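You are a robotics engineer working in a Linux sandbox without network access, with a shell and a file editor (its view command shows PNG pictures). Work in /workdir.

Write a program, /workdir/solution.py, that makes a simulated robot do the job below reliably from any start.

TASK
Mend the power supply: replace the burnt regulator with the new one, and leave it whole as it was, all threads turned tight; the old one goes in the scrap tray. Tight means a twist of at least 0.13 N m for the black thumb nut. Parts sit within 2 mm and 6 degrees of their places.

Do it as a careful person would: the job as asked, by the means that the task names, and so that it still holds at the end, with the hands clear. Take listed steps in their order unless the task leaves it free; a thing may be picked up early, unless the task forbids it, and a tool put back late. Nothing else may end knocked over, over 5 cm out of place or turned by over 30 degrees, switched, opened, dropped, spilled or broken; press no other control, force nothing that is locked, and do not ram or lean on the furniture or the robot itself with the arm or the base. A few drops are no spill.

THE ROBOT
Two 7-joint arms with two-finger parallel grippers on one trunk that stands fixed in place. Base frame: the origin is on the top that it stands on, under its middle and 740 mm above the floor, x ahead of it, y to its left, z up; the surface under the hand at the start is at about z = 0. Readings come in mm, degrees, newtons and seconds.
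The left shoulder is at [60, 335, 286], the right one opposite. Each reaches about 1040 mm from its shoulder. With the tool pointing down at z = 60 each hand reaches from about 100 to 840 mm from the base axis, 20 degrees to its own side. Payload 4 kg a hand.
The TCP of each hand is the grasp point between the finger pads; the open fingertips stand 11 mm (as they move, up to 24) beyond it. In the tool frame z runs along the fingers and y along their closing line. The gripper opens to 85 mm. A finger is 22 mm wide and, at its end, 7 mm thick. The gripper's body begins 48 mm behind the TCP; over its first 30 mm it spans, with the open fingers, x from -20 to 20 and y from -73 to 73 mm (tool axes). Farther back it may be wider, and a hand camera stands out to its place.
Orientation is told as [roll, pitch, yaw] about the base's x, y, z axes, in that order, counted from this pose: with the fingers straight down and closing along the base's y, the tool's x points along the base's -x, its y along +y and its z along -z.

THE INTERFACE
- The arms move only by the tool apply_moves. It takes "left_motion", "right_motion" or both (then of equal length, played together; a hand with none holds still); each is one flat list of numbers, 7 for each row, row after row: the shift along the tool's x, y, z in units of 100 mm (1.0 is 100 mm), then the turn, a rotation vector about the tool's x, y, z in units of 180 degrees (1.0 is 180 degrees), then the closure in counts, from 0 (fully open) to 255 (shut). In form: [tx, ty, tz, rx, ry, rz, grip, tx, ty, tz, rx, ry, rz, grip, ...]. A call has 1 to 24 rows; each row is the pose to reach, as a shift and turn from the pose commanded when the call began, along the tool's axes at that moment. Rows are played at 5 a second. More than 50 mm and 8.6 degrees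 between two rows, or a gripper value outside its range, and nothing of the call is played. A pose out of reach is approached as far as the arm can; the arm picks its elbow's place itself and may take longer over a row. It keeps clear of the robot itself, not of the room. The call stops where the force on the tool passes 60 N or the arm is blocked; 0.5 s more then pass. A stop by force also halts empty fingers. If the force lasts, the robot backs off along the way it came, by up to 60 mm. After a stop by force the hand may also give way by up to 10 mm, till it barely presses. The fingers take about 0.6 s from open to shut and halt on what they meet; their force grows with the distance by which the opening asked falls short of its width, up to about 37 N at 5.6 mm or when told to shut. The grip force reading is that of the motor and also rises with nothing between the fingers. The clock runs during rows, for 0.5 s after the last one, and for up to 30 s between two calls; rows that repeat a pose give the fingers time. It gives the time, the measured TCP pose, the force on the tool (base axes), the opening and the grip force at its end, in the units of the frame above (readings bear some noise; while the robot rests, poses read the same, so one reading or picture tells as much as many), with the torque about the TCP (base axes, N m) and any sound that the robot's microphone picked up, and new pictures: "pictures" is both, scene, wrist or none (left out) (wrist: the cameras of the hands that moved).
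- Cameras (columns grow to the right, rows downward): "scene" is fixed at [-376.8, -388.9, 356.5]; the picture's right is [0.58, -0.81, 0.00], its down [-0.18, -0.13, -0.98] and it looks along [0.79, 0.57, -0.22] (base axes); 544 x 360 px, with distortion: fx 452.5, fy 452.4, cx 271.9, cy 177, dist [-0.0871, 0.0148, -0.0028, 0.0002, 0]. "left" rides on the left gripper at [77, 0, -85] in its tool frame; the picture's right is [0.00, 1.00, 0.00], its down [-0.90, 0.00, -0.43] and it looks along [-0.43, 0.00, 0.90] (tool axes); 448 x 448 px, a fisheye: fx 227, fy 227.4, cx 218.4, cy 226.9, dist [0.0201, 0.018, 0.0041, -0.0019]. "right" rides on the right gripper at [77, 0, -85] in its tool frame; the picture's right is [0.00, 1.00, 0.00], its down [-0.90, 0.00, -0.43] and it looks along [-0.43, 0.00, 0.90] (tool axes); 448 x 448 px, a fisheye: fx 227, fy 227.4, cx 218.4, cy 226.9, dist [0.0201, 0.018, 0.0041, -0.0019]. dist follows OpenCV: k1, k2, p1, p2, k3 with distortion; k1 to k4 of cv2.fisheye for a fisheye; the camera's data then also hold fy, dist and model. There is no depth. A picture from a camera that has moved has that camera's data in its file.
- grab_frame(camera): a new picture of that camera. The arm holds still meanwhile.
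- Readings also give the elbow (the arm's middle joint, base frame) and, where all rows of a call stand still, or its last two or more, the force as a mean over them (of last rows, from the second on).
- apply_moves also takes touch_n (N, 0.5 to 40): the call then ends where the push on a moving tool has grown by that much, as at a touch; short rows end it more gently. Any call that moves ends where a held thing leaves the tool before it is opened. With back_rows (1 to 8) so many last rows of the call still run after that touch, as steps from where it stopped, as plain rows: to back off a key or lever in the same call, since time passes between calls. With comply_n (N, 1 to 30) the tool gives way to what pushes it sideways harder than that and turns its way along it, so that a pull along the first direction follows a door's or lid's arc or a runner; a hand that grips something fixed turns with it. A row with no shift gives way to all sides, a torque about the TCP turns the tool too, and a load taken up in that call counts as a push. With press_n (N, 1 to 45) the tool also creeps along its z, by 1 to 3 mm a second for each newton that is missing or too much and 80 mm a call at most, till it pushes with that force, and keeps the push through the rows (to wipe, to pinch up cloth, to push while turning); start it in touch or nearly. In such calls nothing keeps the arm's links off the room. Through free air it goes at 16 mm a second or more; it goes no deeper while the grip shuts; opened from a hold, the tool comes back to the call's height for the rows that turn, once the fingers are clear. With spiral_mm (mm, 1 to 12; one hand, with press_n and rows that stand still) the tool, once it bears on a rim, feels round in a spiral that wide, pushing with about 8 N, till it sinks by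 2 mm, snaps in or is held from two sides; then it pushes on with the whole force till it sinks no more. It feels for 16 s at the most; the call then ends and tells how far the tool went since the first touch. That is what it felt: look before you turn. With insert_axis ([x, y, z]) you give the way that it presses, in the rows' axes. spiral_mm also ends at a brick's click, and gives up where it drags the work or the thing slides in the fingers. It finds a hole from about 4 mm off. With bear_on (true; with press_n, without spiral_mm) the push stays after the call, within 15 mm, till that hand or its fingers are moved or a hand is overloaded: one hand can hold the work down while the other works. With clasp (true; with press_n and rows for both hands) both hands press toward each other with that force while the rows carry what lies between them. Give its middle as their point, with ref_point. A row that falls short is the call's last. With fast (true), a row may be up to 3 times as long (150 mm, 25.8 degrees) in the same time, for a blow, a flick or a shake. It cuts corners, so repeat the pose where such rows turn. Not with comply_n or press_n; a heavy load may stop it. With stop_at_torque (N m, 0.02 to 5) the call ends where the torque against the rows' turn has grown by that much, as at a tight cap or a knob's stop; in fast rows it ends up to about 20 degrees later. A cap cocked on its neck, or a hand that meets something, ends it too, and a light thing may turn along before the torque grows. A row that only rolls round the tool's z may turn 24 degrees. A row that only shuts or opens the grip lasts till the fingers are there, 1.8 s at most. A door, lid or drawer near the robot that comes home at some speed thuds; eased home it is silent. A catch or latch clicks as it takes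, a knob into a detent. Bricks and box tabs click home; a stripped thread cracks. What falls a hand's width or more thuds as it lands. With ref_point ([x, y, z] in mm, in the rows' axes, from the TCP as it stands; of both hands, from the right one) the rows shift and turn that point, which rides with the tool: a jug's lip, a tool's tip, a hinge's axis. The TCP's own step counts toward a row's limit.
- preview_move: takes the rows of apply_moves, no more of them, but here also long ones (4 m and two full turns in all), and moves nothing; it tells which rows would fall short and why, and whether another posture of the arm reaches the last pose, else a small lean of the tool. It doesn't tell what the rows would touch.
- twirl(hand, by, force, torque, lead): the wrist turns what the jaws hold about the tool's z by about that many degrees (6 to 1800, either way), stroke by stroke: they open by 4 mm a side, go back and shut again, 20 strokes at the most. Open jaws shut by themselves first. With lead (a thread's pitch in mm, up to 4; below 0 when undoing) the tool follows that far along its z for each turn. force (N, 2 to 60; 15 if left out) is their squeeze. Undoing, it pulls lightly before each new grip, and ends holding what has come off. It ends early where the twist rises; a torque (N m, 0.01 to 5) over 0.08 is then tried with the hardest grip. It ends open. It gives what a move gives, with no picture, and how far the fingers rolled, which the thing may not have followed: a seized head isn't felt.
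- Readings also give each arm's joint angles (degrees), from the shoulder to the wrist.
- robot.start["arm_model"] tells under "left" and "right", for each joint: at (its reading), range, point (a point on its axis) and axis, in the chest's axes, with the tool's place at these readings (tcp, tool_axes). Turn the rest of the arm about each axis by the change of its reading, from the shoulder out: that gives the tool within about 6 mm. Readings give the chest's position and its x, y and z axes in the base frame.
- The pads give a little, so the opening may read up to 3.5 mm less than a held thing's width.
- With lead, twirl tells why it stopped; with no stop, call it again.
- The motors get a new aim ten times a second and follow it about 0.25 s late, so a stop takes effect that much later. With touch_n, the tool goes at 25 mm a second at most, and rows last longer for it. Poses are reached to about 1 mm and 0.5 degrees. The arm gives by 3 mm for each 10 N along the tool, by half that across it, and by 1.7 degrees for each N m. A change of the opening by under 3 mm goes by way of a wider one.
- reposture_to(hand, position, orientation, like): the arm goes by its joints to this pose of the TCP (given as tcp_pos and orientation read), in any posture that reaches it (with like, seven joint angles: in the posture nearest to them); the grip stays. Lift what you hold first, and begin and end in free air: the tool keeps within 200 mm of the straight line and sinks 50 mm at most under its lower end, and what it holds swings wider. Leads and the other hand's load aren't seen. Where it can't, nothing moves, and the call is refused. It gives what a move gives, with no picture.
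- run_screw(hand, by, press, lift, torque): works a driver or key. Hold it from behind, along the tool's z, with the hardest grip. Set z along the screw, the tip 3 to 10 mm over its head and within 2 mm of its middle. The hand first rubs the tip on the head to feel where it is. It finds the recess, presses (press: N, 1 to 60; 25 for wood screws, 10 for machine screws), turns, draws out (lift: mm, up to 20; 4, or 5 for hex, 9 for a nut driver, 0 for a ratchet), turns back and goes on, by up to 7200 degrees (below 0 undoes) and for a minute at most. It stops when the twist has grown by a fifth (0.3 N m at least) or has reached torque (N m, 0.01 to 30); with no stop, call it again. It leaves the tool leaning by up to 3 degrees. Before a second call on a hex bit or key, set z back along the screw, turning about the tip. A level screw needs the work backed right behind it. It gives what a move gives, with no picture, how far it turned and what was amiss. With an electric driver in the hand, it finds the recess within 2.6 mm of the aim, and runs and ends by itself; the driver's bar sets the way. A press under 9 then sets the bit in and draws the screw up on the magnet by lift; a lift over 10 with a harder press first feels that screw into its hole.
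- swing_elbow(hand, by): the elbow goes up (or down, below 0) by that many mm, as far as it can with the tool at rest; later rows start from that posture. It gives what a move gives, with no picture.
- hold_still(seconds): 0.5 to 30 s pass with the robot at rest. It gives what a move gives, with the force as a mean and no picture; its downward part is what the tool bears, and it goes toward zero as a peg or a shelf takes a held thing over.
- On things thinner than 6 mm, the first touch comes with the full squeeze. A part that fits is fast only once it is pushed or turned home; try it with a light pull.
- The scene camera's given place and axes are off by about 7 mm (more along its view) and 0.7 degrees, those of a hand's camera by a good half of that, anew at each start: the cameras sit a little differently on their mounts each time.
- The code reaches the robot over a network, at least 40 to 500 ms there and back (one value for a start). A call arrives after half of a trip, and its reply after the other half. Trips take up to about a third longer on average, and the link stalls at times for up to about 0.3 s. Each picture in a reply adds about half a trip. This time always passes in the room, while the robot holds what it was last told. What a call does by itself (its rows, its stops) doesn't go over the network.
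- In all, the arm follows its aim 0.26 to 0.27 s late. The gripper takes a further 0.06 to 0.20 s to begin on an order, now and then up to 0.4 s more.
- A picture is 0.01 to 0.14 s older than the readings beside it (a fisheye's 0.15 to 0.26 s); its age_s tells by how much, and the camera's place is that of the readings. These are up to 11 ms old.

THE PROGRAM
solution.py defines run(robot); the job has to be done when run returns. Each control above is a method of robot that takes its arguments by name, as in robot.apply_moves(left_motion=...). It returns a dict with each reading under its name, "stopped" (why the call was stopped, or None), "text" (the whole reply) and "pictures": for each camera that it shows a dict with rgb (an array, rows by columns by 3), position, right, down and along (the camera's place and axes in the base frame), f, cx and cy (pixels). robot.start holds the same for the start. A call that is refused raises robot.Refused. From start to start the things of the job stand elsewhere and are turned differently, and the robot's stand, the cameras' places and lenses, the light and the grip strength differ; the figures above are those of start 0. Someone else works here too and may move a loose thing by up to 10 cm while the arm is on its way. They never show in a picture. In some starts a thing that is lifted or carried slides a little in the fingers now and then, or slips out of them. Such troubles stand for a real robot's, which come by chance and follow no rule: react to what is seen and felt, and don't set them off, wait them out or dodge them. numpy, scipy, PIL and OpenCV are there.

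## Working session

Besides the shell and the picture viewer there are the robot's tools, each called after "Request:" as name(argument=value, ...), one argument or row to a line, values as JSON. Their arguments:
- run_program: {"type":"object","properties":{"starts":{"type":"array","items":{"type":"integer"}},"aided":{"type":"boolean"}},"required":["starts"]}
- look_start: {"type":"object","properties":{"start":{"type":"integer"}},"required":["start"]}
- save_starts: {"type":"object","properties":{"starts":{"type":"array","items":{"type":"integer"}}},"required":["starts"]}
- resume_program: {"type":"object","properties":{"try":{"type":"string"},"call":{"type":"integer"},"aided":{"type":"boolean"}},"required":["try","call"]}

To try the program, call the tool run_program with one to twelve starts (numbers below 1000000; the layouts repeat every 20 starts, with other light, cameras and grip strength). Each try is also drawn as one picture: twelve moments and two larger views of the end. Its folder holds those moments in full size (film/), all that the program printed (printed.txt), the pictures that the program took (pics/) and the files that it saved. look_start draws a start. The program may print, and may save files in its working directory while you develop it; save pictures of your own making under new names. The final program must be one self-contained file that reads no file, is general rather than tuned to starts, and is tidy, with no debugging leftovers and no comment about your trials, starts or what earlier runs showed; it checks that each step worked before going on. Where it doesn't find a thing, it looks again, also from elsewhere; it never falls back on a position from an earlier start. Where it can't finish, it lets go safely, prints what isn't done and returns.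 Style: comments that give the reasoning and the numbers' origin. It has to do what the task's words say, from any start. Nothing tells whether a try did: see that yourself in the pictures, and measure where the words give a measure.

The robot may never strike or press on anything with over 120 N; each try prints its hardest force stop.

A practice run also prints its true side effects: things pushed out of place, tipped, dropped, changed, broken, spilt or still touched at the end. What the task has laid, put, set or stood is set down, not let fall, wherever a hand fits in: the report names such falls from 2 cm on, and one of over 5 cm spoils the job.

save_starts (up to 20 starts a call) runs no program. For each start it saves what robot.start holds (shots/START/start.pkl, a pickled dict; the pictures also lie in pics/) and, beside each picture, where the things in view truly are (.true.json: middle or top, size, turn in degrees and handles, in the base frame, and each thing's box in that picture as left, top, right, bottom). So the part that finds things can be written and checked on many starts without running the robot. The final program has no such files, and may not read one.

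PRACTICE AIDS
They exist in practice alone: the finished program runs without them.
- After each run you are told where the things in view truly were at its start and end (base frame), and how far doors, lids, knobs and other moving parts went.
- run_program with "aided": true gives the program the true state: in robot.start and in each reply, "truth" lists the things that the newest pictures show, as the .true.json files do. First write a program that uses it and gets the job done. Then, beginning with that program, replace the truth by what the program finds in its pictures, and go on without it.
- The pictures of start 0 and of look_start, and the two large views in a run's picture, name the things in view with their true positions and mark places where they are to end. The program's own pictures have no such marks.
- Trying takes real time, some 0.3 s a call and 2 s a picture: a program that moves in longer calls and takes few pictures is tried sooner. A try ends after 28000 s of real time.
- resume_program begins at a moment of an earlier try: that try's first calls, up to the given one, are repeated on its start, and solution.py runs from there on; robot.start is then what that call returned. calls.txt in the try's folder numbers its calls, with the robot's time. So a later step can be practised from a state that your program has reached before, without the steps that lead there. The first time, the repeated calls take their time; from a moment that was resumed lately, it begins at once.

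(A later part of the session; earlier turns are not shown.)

Request:
run_program(
  starts=[155,164,165,166,167,168,169,170,171,172,173,174],
  aided=true,
)

```text
start 155: the program ran to its end; ended at 973 s after 586 calls; force stops 0; side effects: none; picture: runs/030_start155/film.png
truly, at the start (base frame, mm): power supply case middle [384.0, 237.0, 55.0], turned -110.0 degrees; regulator middle [311.0, 10.0, 7.0], turned -171.0 degrees; supply cover middle [389.0, 235.0, 84.0], turned -110.0 degrees; black thumb nut middle [407.0, 284.0, 109.0], turned -110.0 degrees; black thumb nut middle [372.0, 186.0, 109.0], turned -110.0 degrees; scrap tray top [384.0, -110.0, 4.0], turned -90.0 degrees; oscilloscope time knob middle [626.0, 539.0, 115.0], turned to 0.0 degrees (shut 0.0, open 270.0); oscilloscope scale knob middle [624.0, 581.0, 115.0], turned to 0.0 degrees (shut 0.0, open 270.0); oscilloscope level knob middle [625.0, 561.0, 72.0], turned to 0.0 degrees (shut 0.0, open 270.0); fifth socket switch middle [806.0, 485.0, 337.0], turned to -7.0 degrees (shut -7.0, open 7.0); sixth socket switch middle [806.0, 455.0, 337.0], turned to 7.0 degrees (shut -7.0, open 7.0); oscilloscope middle [694.0, 670.0, 80.0], turned -87.0 degrees; scrap tray middle [384.0, -110.0, 13.0], turned -90.0 degrees; power supply leaflet middle [657.0, 145.0, 133.0], turned -93.0 degrees; oscilloscope power button middle [619.0, 791.0, 19.0], slid to -0.0 (shut 0.0, open 2.0)
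truly, at the end (base frame, mm): power supply case middle [383.0, 236.0, 55.0], turned -110.0 degrees; supply cover middle [389.0, 234.0, 84.0], turned -110.0 degrees; black thumb nut middle [406.0, 283.0, 109.0], turned -48.0 degrees; black thumb nut middle [371.0, 185.0, 109.0], turned 33.0 degrees; burnt regulator middle [383.0, -110.0, 11.0], turned 180.0 degrees; scrap tray top [384.0, -110.0, 4.0], turned -90.0 degrees; power supply leaflet middle [657.0, 145.0, 133.0], turned -93.0 degrees; oscilloscope time knob middle [626.0, 539.0, 115.0], turned to 0.0 degrees (shut 0.0, open 270.0); oscilloscope scale knob middle [624.0, 581.0, 115.0], turned to 0.0 degrees (shut 0.0, open 270.0); oscilloscope level knob middle [625.0, 561.0, 72.0], turned to 0.0 degrees (shut 0.0, open 270.0); sixth socket switch middle [806.0, 455.0, 337.0], turned to 7.0 degrees (shut -7.0, open 7.0)
truly, parts that move: oscilloscope time knob turns from 0 (shut) to 270 (open) degrees: 0 at the start, 0 to 0 on the way, 0 at the end; oscilloscope scale knob turns from 0 (shut) to 270 (open) degrees: 0 at the start, 0 to 0 on the way, 0 at the end; oscilloscope level knob turns from 0 (shut) to 270 (open) degrees: 0 at the start, 0 to 0 on the way, 0 at the end; fifth socket switch turns from -7 (shut) to 7 (open) degrees: -7 at the start, -7 to -7 on the way, -7 at the end; sixth socket switch turns from -7 (shut) to 7 (open) degrees: 7 at the start, 7 to 7 on the way, 7 at the end; oscilloscope power button slides from 0 (shut) to 2 (open) mm: -0 at the start, -0 to -0 on the way, -0 at the end; tool box lid turns from 0 (shut) to 105 (open) degrees: -0 at the start, -0 to -0 on the way, -0 at the end
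[366] Trying again: the fan has moved.
[372] Trying again: the fan was not where it was last seen.
[585] Done: the new regulator is in, the supply is closed, and the burnt one is in the scrap tray.

start 164: the program ran to its end; ended at 2131 s after 1151 calls; force stops 0; side effects: none; picture: runs/030_start164/film.png
truly, at the start (base frame, mm): power supply case middle [284.0, 233.0, 55.0], turned -114.0 degrees; regulator middle [194.0, -42.0, 7.0], turned 133.0 degrees; supply cover middle [290.0, 230.0, 84.0], turned -114.0 degrees; black thumb nut middle [311.0, 278.0, 109.0], turned -114.0 degrees; black thumb nut middle [269.0, 183.0, 109.0], turned -114.0 degrees; scrap tray top [352.0, 27.0, 4.0], turned -170.0 degrees; power supply leaflet middle [577.0, 4.0, 133.0], turned -91.0 degrees; scrap tray middle [352.0, 27.0, 13.0], turned -170.0 degrees; oscilloscope scale knob middle [674.0, 481.0, 115.0], turned to 0.0 degrees (shut 0.0, open 270.0); oscilloscope time knob middle [676.0, 439.0, 115.0], turned to 0.0 degrees (shut 0.0, open 270.0); oscilloscope level knob middle [675.0, 461.0, 72.0], turned to 0.0 degrees (shut 0.0, open 270.0)
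truly, at the end (base frame, mm): power supply case middle [285.0, 232.0, 55.0], turned -113.0 degrees; heat sink middle [290.0, 230.0, 76.0], turned -113.0 degrees; supply cover middle [290.0, 230.0, 84.0], turned 67.0 degrees; black thumb nut middle [311.0, 277.0, 109.0], turned 30.0 degrees; black thumb nut middle [270.0, 182.0, 109.0], turned 144.0 degrees; burnt regulator middle [349.0, 28.0, 11.0], turned -124.0 degrees; scrap tray top [348.0, 27.0, 4.0], turned -169.0 degrees; scrap tray middle [348.0, 27.0, 13.0], turned -169.0 degrees; power supply leaflet middle [577.0, 4.0, 133.0], turned -91.0 degrees; oscilloscope time knob middle [676.0, 439.0, 115.0], turned to 0.0 degrees (shut 0.0, open 270.0)
truly, parts that move: oscilloscope scale knob turns from 0 (shut) to 270 (open) degrees: 0 at the start, 0 to 0 on the way, 0 at the end; oscilloscope time knob turns from 0 (shut) to 270 (open) degrees: 0 at the start, 0 to 0 on the way, 0 at the end; oscilloscope level knob turns from 0 (shut) to 270 (open) degrees: 0 at the start, 0 to 0 on the way, 0 at the end; tool box lid turns from 0 (shut) to 105 (open) degrees: -0 at the start, -0 to -0 on the way, -0 at the end; oscilloscope power button slides from 0 (shut) to 2 (open) mm: -0 at the start, -0 to -0 on the way, -0 at the end
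[333] Trying again: the new regulator has moved.
[339] Trying again: the new regulator was not where it was last seen.
[366] Trying again: the new regulator slipped out.
[416] Trying again: the new regulator needs another look.
[487] Trying again: the heat sink slipped out.
[591] Trying again: the cover slipped out.
[643] Trying again: the cover slipped out.
[676] Trying again: the hand's way is barred.
[686] Trying again: the cover needs another look.
[742] Trying again: the cover slipped out.
[781] Trying again: the cover needs another look.
[813] Trying again: the cover slipped out.
[871] Trying again: the hand's way is barred.
[881] Trying again: the cover needs another look.
[927] Trying again: the cover needs another look.
[1150] Done: the new regulator is in, the supply is closed, and the burnt one is in the scrap tray.

start 165: the program ran to its end; ended at 1681 s after 914 calls; force stops 0; side effects: none; picture: runs/030_start165/film.png
truly, at the start (base frame, mm): power supply case middle [445.0, 242.0, 55.0], turned -76.0 degrees; regulator middle [279.0, -47.0, 7.0], turned 174.0 degrees; supply cover middle [450.0, 243.0, 84.0], turned -76.0 degrees; black thumb nut middle [438.0, 294.0, 109.0], turned -76.0 degrees; black thumb nut middle [463.0, 192.0, 109.0], turned -76.0 degrees; scrap tray top [413.0, -37.0, 4.0], turned 170.0 degrees; oscilloscope time knob middle [676.0, 539.0, 115.0], turned to 0.0 degrees (shut 0.0, open 270.0); scrap tray middle [413.0, -37.0, 13.0], turned 170.0 degrees; oscilloscope scale knob middle [674.0, 581.0, 115.0], turned to 0.0 degrees (shut 0.0, open 270.0); oscilloscope level knob middle [675.0, 561.0, 72.0], turned to 0.0 degrees (shut 0.0, open 270.0); sixth socket switch middle [856.0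, 455.0, 337.0], turned to 7.0 degrees (shut -7.0, open 7.0); power supply leaflet middle [684.0, 161.0, 133.0], turned -82.0 degrees
truly, at the end (base frame, mm): power supply case middle [445.0, 242.0, 55.0], turned -76.0 degrees; supply cover middle [451.0, 244.0, 84.0], turned -76.0 degrees; black thumb nut middle [439.0, 294.0, 109.0], turned 10.0 degrees; black thumb nut middle [463.0, 193.0, 109.0], turned 54.0 degrees; burnt regulator middle [413.0, -38.0, 11.0], turned -55.0 degrees; scrap tray top [413.0, -37.0, 4.0], turned 171.0 degrees; power supply leaflet middle [684.0, 161.0, 133.0], turned -82.0 degrees; oscilloscope time knob middle [676.0, 539.0, 115.0], turned to 0.0 degrees (shut 0.0, open 270.0); oscilloscope scale knob middle [674.0, 581.0, 115.0], turned to 0.0 degrees (shut 0.0, open 270.0); oscilloscope level knob middle [675.0, 561.0, 72.0], turned to 0.0 degrees (shut 0.0, open 270.0); scrap tray middle [413.0, -37.0, 13.0], turned 171.0 degrees; sixth socket switch middle [856.0, 455.0, 337.0], turned to 7.0 degrees (shut -7.0, open 7.0)
truly, parts that move: oscilloscope time knob turns from 0 (shut) to 270 (open) degrees: 0 at the start, 0 to 0 on the way, 0 at the end; oscilloscope scale knob turns from 0 (shut) to 270 (open) degrees: 0 at the start, 0 to 0 on the way, 0 at the end; oscilloscope level knob turns from 0 (shut) to 270 (open) degrees: 0 at the start, 0 to 0 on the way, 0 at the end; sixth socket switch turns from -7 (shut) to 7 (open) degrees: 7 at the start, 7 to 7 on the way, 7 at the end; tool box lid turns from 0 (shut) to 105 (open) degrees: -0 at the start, -0 to -0 on the way, -0 at the end; oscilloscope power button slides from 0 (shut) to 2 (open) mm: -0 at the start, -0 to -0 on the way, -0 at the end; fifth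 socket switch turns from -7 (shut) to 7 (open) degrees: -7 at the start, -7 to -7 on the way, -7 at the end
[374] Trying again: the fan slipped out.
[437] Trying again: the fan needs another look.
[512] Trying again: the fan needs another look.
[704] Trying again: the second nut slipped out.
[767] Trying again: the second nut needs another look.
[812] Trying again: the second nut needs another look.
[913] Done: the new regulator is in, the supply is closed, and the burnt one is in the scrap tray.

start 166: the program ran to its end; ended at 1133 s after 694 calls; force stops 0; side effects: none; picture: runs/030_start166/film.png
truly, at the start (base frame, mm): power supply case middle [196.0, 91.0, 55.0], turned -66.0 degrees; regulator middle [394.0, -157.0, 7.0], turned 104.0 degrees; supply cover middle [202.0, 94.0, 84.0], turned -66.0 degrees; black thumb nut middle [181.0, 141.0, 109.0], turned -66.0 degrees; black thumb nut middle [223.0, 46.0, 109.0], turned -66.0 degrees; scrap tray top [434.0, -310.0, 4.0], turned -90.0 degrees; oscilloscope time knob middle [676.0, 339.0, 115.0], turned to 0.0 degrees (shut 0.0, open 270.0); oscilloscope scale knob middle [674.0, 381.0, 115.0], turned to 0.0 degrees (shut 0.0, open 270.0); oscilloscope level knob middle [675.0, 361.0, 72.0], turned to 0.0 degrees (shut 0.0, open 270.0); power supply leaflet middle [589.0, 70.0, 133.0], turned -96.0 degrees; scrap tray middle [434.0, -310.0, 13.0], turned -90.0 degrees; oscilloscope middle [744.0, 470.0, 80.0], turned -87.0 degrees
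truly, at the end (base frame, mm): power supply case middle [196.0, 90.0, 55.0], turned -67.0 degrees; regulator middle [201.0, 93.0, 55.0], turned -67.0 degrees; supply cover middle [201.0, 93.0, 84.0], turned -67.0 degrees; black thumb nut middle [181.0, 141.0, 109.0], turned 86.0 degrees; black thumb nut middle [222.0, 45.0, 109.0], turned 44.0 degrees; burnt regulator middle [441.0, -310.0, 11.0], turned 180.0 degrees; scrap tray top [434.0, -310.0, 4.0], turned -90.0 degrees
truly, parts that move: oscilloscope time knob turns from 0 (shut) to 270 (open) degrees: 0 at the start, 0 to 0 on the way, 0 at the end; oscilloscope scale knob turns from 0 (shut) to 270 (open) degrees: 0 at the start, 0 to 0 on the way, 0 at the end; oscilloscope level knob turns from 0 (shut) to 270 (open) degrees: 0 at the start, 0 to 0 on the way, 0 at the end; tool box lid turns from 0 (shut) to 105 (open) degrees: -0 at the start, -0 to -0 on the way, -0 at the end
[193] Trying again: the second nut slipped out.
[378] Trying again: the fan has moved.
[384] Trying again: the fan was not where it was last seen.
[400] Trying again: the fan slipped out.
[501] Trying again: the first nut slipped out.
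[693] Done: the new regulator is in, the supply is closed, and the burnt one is in the scrap tray.

start 167: the program ran to its end; ended at 1458 s after 820 calls; force stops 0; side effects: none; picture: runs/030_start167/film.png
truly, at the start (base frame, mm): power supply case middle [264.0, 27.0, 55.0], turned -69.0 degrees; regulator middle [175.0, -150.0, 7.0], turned 122.0 degrees; supply cover middle [270.0, 29.0, 84.0], turned -69.0 degrees; black thumb nut middle [251.0, 77.0, 109.0], turned -69.0 degrees; black thumb nut middle [289.0, -20.0, 109.0], turned -69.0 degrees; scrap tray top [307.0, -163.0, 4.0], turned -85.0 degrees; power supply leaflet middle [552.0, 48.0, 133.0], turned -69.0 degrees; scrap tray middle [307.0, -163.0, 13.0], turned -85.0 degrees; sixth socket switch middle [756.0, 305.0, 337.0], turned to 7.0 degrees (shut -7.0, open 7.0); oscilloscope time knob middle [576.0, 389.0, 115.0], turned to 0.0 degrees (shut 0.0, open 270.0); fifth socket switch middle [756.0, 335.0, 337.0], turned to -7.0 degrees (shut -7.0, open 7.0); oscilloscope scale knob middle [574.0, 431.0, 115.0], turned to 0.0 degrees (shut 0.0, open 270.0); tool box lid middle [613.0, -480.0, 167.0], turned to -0.0 degrees (shut 0.0, open 105.0); oscilloscope level knob middle [575.0, 411.0, 72.0], turned to 0.0 degrees (shut 0.0, open 270.0)
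truly, at the end (base frame, mm): power supply case middle [264.0, 27.0, 55.0], turned -69.0 degrees; supply cover middle [270.0, 29.0, 84.0], turned -69.0 degrees; black thumb nut middle [251.0, 77.0, 109.0], turned 64.0 degrees; black thumb nut middle [289.0, -19.0, 109.0], turned 144.0 degrees; burnt regulator middle [309.0, -166.0, 11.0], turned -85.0 degrees; scrap tray top [307.0, -163.0, 4.0], turned -85.0 degrees; power supply leaflet middle [552.0, 48.0, 133.0], turned -69.0 degrees; tool box lid middle [613.0, -480.0, 167.0], turned to -0.0 degrees (shut 0.0, open 105.0); scrap tray middle [307.0, -163.0, 13.0], turned -85.0 degrees; tool box middle [614.0, -480.0, 62.0], turned -92.0 degrees
truly, parts that move: sixth socket switch turns from -7 (shut) to 7 (open) degrees: 7 at the start, 7 to 7 on the way, 7 at the end; oscilloscope time knob turns from 0 (shut) to 270 (open) degrees: 0 at the start, 0 to 0 on the way, 0 at the end; fifth socket switch turns from -7 (shut) to 7 (open) degrees: -7 at the start, -7 to -7 on the way, -7 at the end; oscilloscope scale knob turns from 0 (shut) to 270 (open) degrees: 0 at the start, 0 to 0 on the way, 0 at the end; tool box lid turns from 0 (shut) to 105 (open) degrees: -0 at the start, -0 to -0 on the way, -0 at the end; oscilloscope level knob turns from 0 (shut) to 270 (open) degrees: 0 at the start, 0 to 0 on the way, 0 at the end; oscilloscope power button slides from 0 (shut) to 2 (open) mm: -0 at the start, -0 to -0 on the way, -0 at the end
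[322] Trying again: the new regulator slipped out.
[359] Trying again: the new regulator slipped out.
[535] Trying again: the first nut slipped out.
[581] Trying again: the first nut needs another look.
[625] Trying again: the first nut needs another look.
[819] Done: the new regulator is in, the supply is closed, and the burnt one is in the scrap tray.

start 168: the program ran to its end; ended at 1659 s after 843 calls; force stops 0; side effects: none; picture: runs/030_start168/film.png
truly, at the start (base frame, mm): power supply case middle [389.0, 138.0, 55.0], turned -95.0 degrees; regulator middle [383.0, -17.0, 7.0], turned 103.0 degrees; supply cover middle [395.0, 137.0, 84.0], turned -95.0 degrees; black thumb nut middle [399.0, 189.0, 109.0], turned -95.0 degrees; black thumb nut middle [391.0, 86.0, 109.0], turned -95.0 degrees; scrap tray top [303.0, -171.0, 4.0], turned 164.0 degrees; oscilloscope time knob middle [676.0, 439.0, 115.0], turned to 0.0 degrees (shut 0.0, open 270.0); scrap tray middle [303.0, -171.0, 13.0], turned 164.0 degrees; oscilloscope scale knob middle [674.0, 481.0, 115.0], turned to 0.0 degrees (shut 0.0, open 270.0); oscilloscope level knob middle [675.0, 461.0, 72.0], turned to 0.0 degrees (shut 0.0, open 270.0); power supply leaflet middle [683.0, 86.0, 133.0], turned -80.0 degrees; sixth socket switch middle [856.0, 355.0, 337.0], turned to 7.0 degrees (shut -7.0, open 7.0); tool box lid middle [713.0, -430.0, 167.0], turned to -0.0 degrees (shut 0.0, open 105.0); fifth socket switch middle [856.0, 385.0, 337.0], turned to -7.0 degrees (shut -7.0, open 7.0)
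truly, at the end (base frame, mm): power supply case middle [387.0, 138.0, 55.0], turned -95.0 degrees; supply cover middle [393.0, 137.0, 84.0], turned -95.0 degrees; black thumb nut middle [398.0, 189.0, 109.0], turned 136.0 degrees; black thumb nut middle [389.0, 86.0, 109.0], turned 38.0 degrees; burnt regulator middle [301.0, -172.0, 11.0], turned -61.0 degrees; scrap tray top [303.0, -171.0, 4.0], turned 164.0 degrees; power supply leaflet middle [683.0, 86.0, 133.0], turned -80.0 degrees; oscilloscope time knob middle [676.0, 439.0, 115.0], turned to 0.0 degrees (shut 0.0, open 270.0); oscilloscope scale knob middle [674.0, 481.0, 115.0], turned to 0.0 degrees (shut 0.0, open 270.0); oscilloscope level knob middle [675.0, 461.0, 72.0], turned to 0.0 degrees (shut 0.0, open 270.0)
truly, parts that move: oscilloscope time knob turns from 0 (shut) to 270 (open) degrees: 0 at the start, 0 to 0 on the way, 0 at the end; oscilloscope scale knob turns from 0 (shut) to 270 (open) degrees: 0 at the start, 0 to 0 on the way, 0 at the end; oscilloscope level knob turns from 0 (shut) to 270 (open) degrees: 0 at the start, 0 to 0 on the way, 0 at the end; sixth socket switch turns from -7 (shut) to 7 (open) degrees: 7 at the start, 7 to 7 on the way, 7 at the end; tool box lid turns from 0 (shut) to 105 (open) degrees: -0 at the start, -0 to -0 on the way, -0 at the end; fifth socket switch turns from -7 (shut) to 7 (open) degrees: -7 at the start, -7 to -7 on the way, -7 at the end; oscilloscope power button slides from 0 (shut) to 2 (open) mm: -0 at the start, -0 to -0 on the way, -0 at the end
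[336] Trying again: the heat sink slipped out.
[544] Trying again: the second nut slipped out.
[571] Trying again: something is in the way.
[605] Trying again: the fingers missed.
[649] Trying again: the second nut needs another look.
[709] Trying again: the hand's way is barred.
[711] Trying again: the hand's way is barred.
[713] Trying again: the hand's way is barred.
[723] Trying again: the second nut needs another look.
[731] Trying again: the hand fell short of its goal.
[842] Done: the new regulator is in, the supply is closed, and the burnt one is in the scrap tray.

start 169: the program ran to its end; ended at 1385 s after 924 calls; force stops 0; side effects: none; picture: runs/030_start169/film.png
truly, at the start (base frame, mm): power supply case middle [304.0, -57.0, 55.0], turned 10.0 degrees; regulator middle [71.0, -80.0, 7.0], turned -17.0 degrees; supply cover middle [303.0, -51.0, 84.0], turned 10.0 degrees; black thumb nut middle [252.0, -61.0, 109.0], turned 10.0 degrees; black thumb nut middle [354.0, -42.0, 109.0], turned 10.0 degrees; scrap tray top [16.0, 160.0, 4.0], turned 90.0 degrees
truly, at the end (base frame, mm): power supply case middle [303.0, -58.0, 55.0], turned 11.0 degrees; supply cover middle [302.0, -52.0, 84.0], turned 11.0 degrees; black thumb nut middle [372.0, 104.0, 6.0], turned 66.0 degrees; black thumb nut middle [353.0, -42.0, 109.0], turned 161.0 degrees; burnt regulator middle [16.0, 159.0, 11.0], turned 93.0 degrees; scrap tray top [16.0, 160.0, 4.0], turned 90.0 degrees
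truly, parts that move: tool box lid turns from 0 (shut) to 105 (open) degrees: -0 at the start, -0 to -0 on the way, -0 at the end
[302] Trying again: the burnt regulator slipped out.
[356] Trying again: the new regulator has moved.
[362] Trying again: the new regulator was not where it was last seen.
[404] Trying again: the new regulator slipped out.
[494] Trying again: the heat sink slipped out.
[592] Trying again: the cover has moved.
[628] Trying again: the cover does not sit right.
[755] Trying again: the power supply was not where it was last seen.
[767] Trying again: the power supply was not where it was last seen.
[779] Trying again: the power supply was not where it was last seen.
[791] Trying again: the power supply was not where it was last seen.
[803] Trying again: the power supply was not where it was last seen.
[815] Trying again: the power supply was not where it was last seen.
[827] Trying again: the power supply was not where it was last seen.
[839] Trying again: the power supply was not where it was last seen.
[851] Trying again: the power supply was not where it was last seen.
[863] Trying again: the power supply was not where it was last seen.
[875] Trying again: the power supply was not where it was last seen.
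[887] Trying again: the power supply was not where it was last seen.
[899] Trying again: the power supply was not where it was last seen.
[911] Trying again: the power supply was not where it was last seen.
[923] Trying again: the power supply was not where it was last seen.
[923] Stopped: the step went wrong fifteen times. Not done: screw the first nut tight; screw the second nut tight.

start 170: the program ran to its end; ended at 1384 s after 765 calls; force stops 0; side effects: none; picture: runs/030_start170/film.png
truly, at the start (base frame, mm): power supply case middle [133.0, 130.0, 55.0], turned -105.0 degrees; regulator middle [277.0, -248.0, 7.0], turned -89.0 degrees; supply cover middle [139.0, 129.0, 84.0], turned -105.0 degrees; black thumb nut middle [153.0, 179.0, 109.0], turned -105.0 degrees; black thumb nut middle [126.0, 79.0, 109.0], turned -105.0 degrees; scrap tray top [282.0, -105.0, 4.0], turned 54.0 degrees; oscilloscope scale knob middle [574.0, 481.0, 115.0], turned to 0.0 degrees (shut 0.0, open 270.0); oscilloscope time knob middle [576.0, 439.0, 115.0], turned to 0.0 degrees (shut 0.0, open 270.0); oscilloscope level knob middle [575.0, 461.0, 72.0], turned to 0.0 degrees (shut 0.0, open 270.0); oscilloscope middle [644.0, 570.0, 80.0], turned -87.0 degrees; power supply leaflet middle [593.0, 49.0, 133.0], turned -89.0 degrees; sixth socket switch middle [756.0, 355.0, 337.0], turned to 7.0 degrees (shut -7.0, open 7.0); scrap tray middle [282.0, -105.0, 13.0], turned 54.0 degrees
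truly, at the end (base frame, mm): power supply case middle [132.0, 130.0, 55.0], turned -105.0 degrees; supply cover middle [138.0, 128.0, 84.0], turned -105.0 degrees; black thumb nut middle [152.0, 179.0, 109.0], turned 5.0 degrees; black thumb nut middle [124.0, 78.0, 109.0], turned 46.0 degrees; burnt regulator middle [288.0, -99.0, 11.0], turned -126.0 degrees; scrap tray top [282.0, -105.0, 4.0], turned 54.0 degrees; oscilloscope scale knob middle [574.0, 481.0, 115.0], turned to 0.0 degrees (shut 0.0, open 270.0); oscilloscope time knob middle [576.0, 439.0, 115.0], turned to 0.0 degrees (shut 0.0, open 270.0); oscilloscope level knob middle [575.0, 461.0, 72.0], turned to 0.0 degrees (shut 0.0, open 270.0); scrap tray middle [282.0, -105.0, 13.0], turned 54.0 degrees; oscilloscope middle [644.0, 570.0, 80.0], turned -87.0 degrees
truly, parts that move: oscilloscope scale knob turns from 0 (shut) to 270 (open) degrees: 0 at the start, 0 to 0 on the way, 0 at the end; oscilloscope time knob turns from 0 (shut) to 270 (open) degrees: 0 at the start, 0 to 0 on the way, 0 at the end; oscilloscope level knob turns from 0 (shut) to 270 (open) degrees: 0 at the start, 0 to 0 on the way, 0 at the end; sixth socket switch turns from -7 (shut) to 7 (open) degrees: 7 at the start, 7 to 7 on the way, 7 at the end; oscilloscope power button slides from 0 (shut) to 2 (open) mm: -0 at the start, -0 to -0 on the way, -0 at the end; tool box lid turns from 0 (shut) to 105 (open) degrees: -0 at the start, -0 to -0 on the way, -0 at the end
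[315] Trying again: something is in the way.
[336] Trying again: the new regulator slipped out.
[466] Trying again: the fan slipped out.
[508] Trying again: the fan needs another look.
[764] Done: the new regulator is in, the supply is closed, and the burnt one is in the scrap tray.

start 171: the program ran to its end; ended at 1272 s after 758 calls; force stops 0; side effects: none; picture: runs/030_start171/film.png
truly, at the start (base frame, mm): power supply case middle [344.0, 230.0, 55.0], turned -22.0 degrees; regulator middle [216.0, 52.0, 7.0], turned -60.0 degrees; supply cover middle [346.0, 236.0, 84.0], turned -22.0 degrees; black thumb nut middle [298.0, 255.0, 109.0], turned -22.0 degrees; black thumb nut middle [395.0, 217.0, 109.0], turned -22.0 degrees; scrap tray top [358.0, 3.0, 4.0], turned 95.0 degrees; oscilloscope time knob middle [676.0, 539.0, 115.0], turned to 0.0 degrees (shut 0.0, open 270.0); oscilloscope scale knob middle [674.0, 581.0, 115.0], turned to 0.0 degrees (shut 0.0, open 270.0); scrap tray middle [358.0, 3.0, 13.0], turned 95.0 degrees; oscilloscope level knob middle [675.0, 561.0, 72.0], turned to 0.0 degrees (shut 0.0, open 270.0); power supply leaflet middle [641.0, 122.0, 133.0], turned -97.0 degrees; sixth socket switch middle [856.0, 455.0, 337.0], turned to 7.0 degrees (shut -7.0, open 7.0); oscilloscope middle [744.0, 670.0, 80.0], turned -87.0 degrees
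truly, at the end (base frame, mm): power supply case middle [343.0, 229.0, 55.0], turned -22.0 degrees; regulator middle [345.0, 235.0, 55.0], turned -22.0 degrees; supply cover middle [346.0, 235.0, 84.0], turned -22.0 degrees; black thumb nut middle [297.0, 254.0, 109.0], turned 127.0 degrees; black thumb nut middle [394.0, 216.0, 109.0], turned -137.0 degrees; burnt regulator middle [360.0, 4.0, 11.0], turned 50.0 degrees; scrap tray top [358.0, 3.0, 4.0], turned 95.0 degrees; scrap tray middle [358.0, 3.0, 13.0], turned 95.0 degrees; power supply leaflet middle [641.0, 122.0, 133.0], turned -97.0 degrees; oscilloscope scale knob middle [674.0, 581.0, 115.0], turned to 0.0 degrees (shut 0.0, open 270.0); oscilloscope time knob middle [676.0, 539.0, 115.0], turned to 0.0 degrees (shut 0.0, open 270.0)
truly, parts that move: oscilloscope time knob turns from 0 (shut) to 270 (open) degrees: 0 at the start, 0 to 0 on the way, 0 at the end; oscilloscope scale knob turns from 0 (shut) to 270 (open) degrees: 0 at the start, 0 to 0 on the way, 0 at the end; oscilloscope level knob turns from 0 (shut) to 270 (open) degrees: 0 at the start, 0 to 0 on the way, 0 at the end; sixth socket switch turns from -7 (shut) to 7 (open) degrees: 7 at the start, 7 to 7 on the way, 7 at the end
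[348] Trying again: the heat sink was not where it was last seen.
[364] Trying again: the heat sink slipped out.
[405] Trying again: the heat sink needs another look.
[555] Trying again: the first nut slipped out.
[757] Done: the new regulator is in, the supply is closed, and the burnt one is in the scrap tray.

start 172: the program ran to its end; ended at 1202 s after 627 calls; force stops 0; side effects: none; picture: runs/030_start172/film.png
truly, at the start (base frame, mm): power supply case middle [266.0, -57.0, 55.0], turned -118.0 degrees; regulator middle [257.0, 184.0, 7.0], turned -124.0 degrees; supply cover middle [271.0, -60.0, 84.0], turned -118.0 degrees; black thumb nut middle [296.0, -14.0, 109.0], turned -118.0 degrees; black thumb nut middle [247.0, -106.0, 109.0], turned -118.0 degrees; scrap tray top [334.0, -260.0, 4.0], turned -90.0 degrees; tool box lid middle [613.0, -480.0, 167.0], turned to -0.0 degrees (shut 0.0, open 105.0); power supply leaflet middle [561.0, 79.0, 133.0], turned -81.0 degrees; tool box middle [614.0, -480.0, 62.0], turned -92.0 degrees; sixth socket switch middle [756.0, 305.0, 337.0], turned to 7.0 degrees (shut -7.0, open 7.0); fifth socket switch middle [756.0, 335.0, 337.0], turned to -7.0 degrees (shut -7.0, open 7.0); scrap tray middle [334.0, -260.0, 13.0], turned -90.0 degrees; oscilloscope time knob middle [576.0, 389.0, 115.0], turned to 0.0 degrees (shut 0.0, open 270.0)
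truly, at the end (base frame, mm): power supply case middle [266.0, -56.0, 55.0], turned -118.0 degrees; regulator middle [272.0, -60.0, 55.0], turned -118.0 degrees; supply cover middle [272.0, -59.0, 84.0], turned -118.0 degrees; black thumb nut middle [296.0, -13.0, 109.0], turned 65.0 degrees; black thumb nut middle [247.0, -105.0, 109.0], turned 22.0 degrees; burnt regulator middle [335.0, -261.0, 11.0], turned 179.0 degrees; scrap tray top [334.0, -260.0, 4.0], turned -90.0 degrees; power supply leaflet middle [561.0, 79.0, 133.0], turned -81.0 degrees; scrap tray middle [334.0, -260.0, 13.0], turned -90.0 degrees; oscilloscope scale knob middle [574.0, 431.0, 115.0], turned to 0.0 degrees (shut 0.0, open 270.0); oscilloscope time knob middle [576.0, 389.0, 115.0], turned to 0.0 degrees (shut 0.0, open 270.0); oscilloscope level knob middle [575.0, 411.0, 72.0], turned to 0.0 degrees (shut 0.0, open 270.0); oscilloscope middle [644.0, 520.0, 80.0], turned -87.0 degrees
truly, parts that move: tool box lid turns from 0 (shut) to 105 (open) degrees: -0 at the start, -0 to -0 on the way, -0 at the end; sixth socket switch turns from -7 (shut) to 7 (open) degrees: 7 at the start, 7 to 7 on the way, 7 at the end; fifth socket switch turns from -7 (shut) to 7 (open) degrees: -7 at the start, -7 to -7 on the way, -7 at the end; oscilloscope time knob turns from 0 (shut) to 270 (open) degrees: 0 at the start, 0 to 0 on the way, 0 at the end; oscilloscope scale knob turns from 0 (shut) to 270 (open) degrees: 0 at the start, 0 to 0 on the way, 0 at the end; oscilloscope level knob turns from 0 (shut) to 270 (open) degrees: 0 at the start, 0 to 0 on the way, 0 at the end; oscilloscope power button slides from 0 (shut) to 2 (open) mm: -0 at the start, -0 to -0 on the way, -0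 at the end
[315] Trying again: the new regulator slipped out.
[413] Trying again: the cover slipped out.
[626] Done: the new regulator is in, the supply is closed, and the burnt one is in the scrap tray.

start 173: the program ran to its end; ended at 1228 s after 666 calls; force stops 0; side effects: none; picture: runs/030_start173/film.png
truly, at the start (base frame, mm): power supply case middle [264.0, 208.0, 55.0], turned -86.0 degrees; regulator middle [444.0, 25.0, 7.0], turned -70.0 degrees; supply cover middle [270.0, 209.0, 84.0], turned -86.0 degrees; black thumb nut middle [266.0, 261.0, 109.0], turned -86.0 degrees; black thumb nut middle [274.0, 157.0, 109.0], turned -86.0 degrees; scrap tray top [413.0, 159.0, 4.0], turned -86.0 degrees; scrap tray middle [413.0, 159.0, 13.0], turned -86.0 degrees; power supply leaflet middle [660.0, 159.0, 133.0], turned -90.0 degrees; oscilloscope time knob middle [676.0, 589.0, 115.0], turned to 0.0 degrees (shut 0.0, open 270.0); oscilloscope scale knob middle [674.0, 631.0, 115.0], turned to 0.0 degrees (shut 0.0, open 270.0); oscilloscope level knob middle [675.0, 611.0, 72.0], turned to 0.0 degrees (shut 0.0, open 270.0)
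truly, at the end (base frame, mm): power supply case middle [265.0, 208.0, 55.0], turned -85.0 degrees; regulator middle [271.0, 208.0, 55.0], turned -85.0 degrees; supply cover middle [271.0, 208.0, 84.0], turned -85.0 degrees; black thumb nut middle [267.0, 260.0, 109.0], turned 47.0 degrees; black thumb nut middle [276.0, 157.0, 109.0], turned 144.0 degrees; burnt regulator middle [417.0, 161.0, 11.0], turned -132.0 degrees; scrap tray top [413.0, 159.0, 4.0], turned -86.0 degrees; scrap tray middle [413.0, 159.0, 13.0], turned -86.0 degrees; oscilloscope time knob middle [676.0, 589.0, 115.0], turned to 0.0 degrees (shut 0.0, open 270.0); oscilloscope scale knob middle [674.0, 631.0, 115.0], turned to 0.0 degrees (shut 0.0, open 270.0); power supply leaflet middle [660.0, 159.0, 133.0], turned -90.0 degrees
truly, parts that move: oscilloscope time knob turns from 0 (shut) to 270 (open) degrees: 0 at the start, 0 to 0 on the way, 0 at the end; oscilloscope scale knob turns from 0 (shut) to 270 (open) degrees: 0 at the start, 0 to 0 on the way, 0 at the end; oscilloscope level knob turns from 0 (shut) to 270 (open) degrees: 0 at the start, 0 to 0 on the way, 0 at the end; tool box lid turns from 0 (shut) to 105 (open) degrees: -0 at the start, -0 to -0 on the way, -0 at the end
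[349] Trying again: the heat sink slipped out.
[481] Trying again: the first nut slipped out.
[665] Done: the new regulator is in, the supply is closed, and the burnt one is in the scrap tray.

start 174: the program ran to its end; ended at 1246 s after 730 calls; force stops 0; side effects: none; picture: runs/030_start174/film.png
truly, at the start (base frame, mm): power supply case middle [245.0, -73.0, 55.0], turned -107.0 degrees; regulator middle [112.0, -34.0, 7.0], turned -154.0 degrees; supply cover middle [250.0, -75.0, 84.0], turned -107.0 degrees; black thumb nut middle [265.0, -25.0, 109.0], turned -107.0 degrees; black thumb nut middle [236.0, -125.0, 109.0], turned -107.0 degrees; scrap tray top [384.0, -260.0, 4.0], turned -90.0 degrees; power supply leaflet middle [600.0, 69.0, 133.0], turned -109.0 degrees; tool box lid middle [663.0, -480.0, 167.0], turned to -0.0 degrees (shut 0.0, open 105.0); tool box middle [664.0, -480.0, 62.0], turned -92.0 degrees; scrap tray middle [384.0, -260.0, 13.0], turned -90.0 degrees; oscilloscope time knob middle [626.0, 389.0, 115.0], turned to 0.0 degrees (shut 0.0, open 270.0)
truly, at the end (base frame, mm): power supply case middle [247.0, -72.0, 55.0], turned -107.0 degrees; supply cover middle [253.0, -74.0, 84.0], turned -107.0 degrees; black thumb nut middle [267.0, -24.0, 109.0], turned 45.0 degrees; black thumb nut middle [237.0, -123.0, 109.0], turned 19.0 degrees; burnt regulator middle [390.0, -260.0, 11.0], turned 180.0 degrees; scrap tray top [384.0, -260.0, 4.0], turned -90.0 degrees; scrap tray middle [384.0, -260.0, 13.0], turned -90.0 degrees; power supply leaflet middle [600.0, 69.0, 133.0], turned -109.0 degrees; oscilloscope scale knob middle [624.0, 431.0, 115.0], turned to 0.0 degrees (shut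 0.0, open 270.0); oscilloscope time knob middle [626.0, 389.0, 115.0], turned to 0.0 degrees (shut 0.0, open 270.0); oscilloscope level knob middle [625.0, 411.0, 72.0], turned to 0.0 degrees (shut 0.0, open 270.0)
truly, parts that move: tool box lid turns from 0 (shut) to 105 (open) degrees: -0 at the start, -0 to -0 on the way, -0 at the end; oscilloscope time knob turns from 0 (shut) to 270 (open) degrees: 0 at the start, 0 to 0 on the way, 0 at the end; oscilloscope scale knob turns from 0 (shut) to 270 (open) degrees: 0 at the start, 0 to 0 on the way, 0 at the end; oscilloscope level knob turns from 0 (shut) to 270 (open) degrees: 0 at the start, 0 to 0 on the way, 0 at the end
[388] Trying again: the fan slipped out.
[452] Trying again: the cover slipped out.
[596] Trying again: the second nut slipped out.
[631] Trying again: the second nut slipped out.
[729] Done: the new regulator is in, the supply is closed, and the burnt one is in the scrap tray.
```

```bash
cd /workdir; ls; wc -l dev/p*.py
```

```text
__pycache__
dev
dev_015
dev_021
dev_022
dev_026
dev_029
pics
runs
shots
solution.py
solution_028.py
solution_029.py
start0
survey.py
   22 dev/p0_head.py
  371 dev/p1_vision.py
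  524 dev/p2_things.py
  326 dev/p3_arm.py
  658 dev/p4_job.py
 1901 total
```

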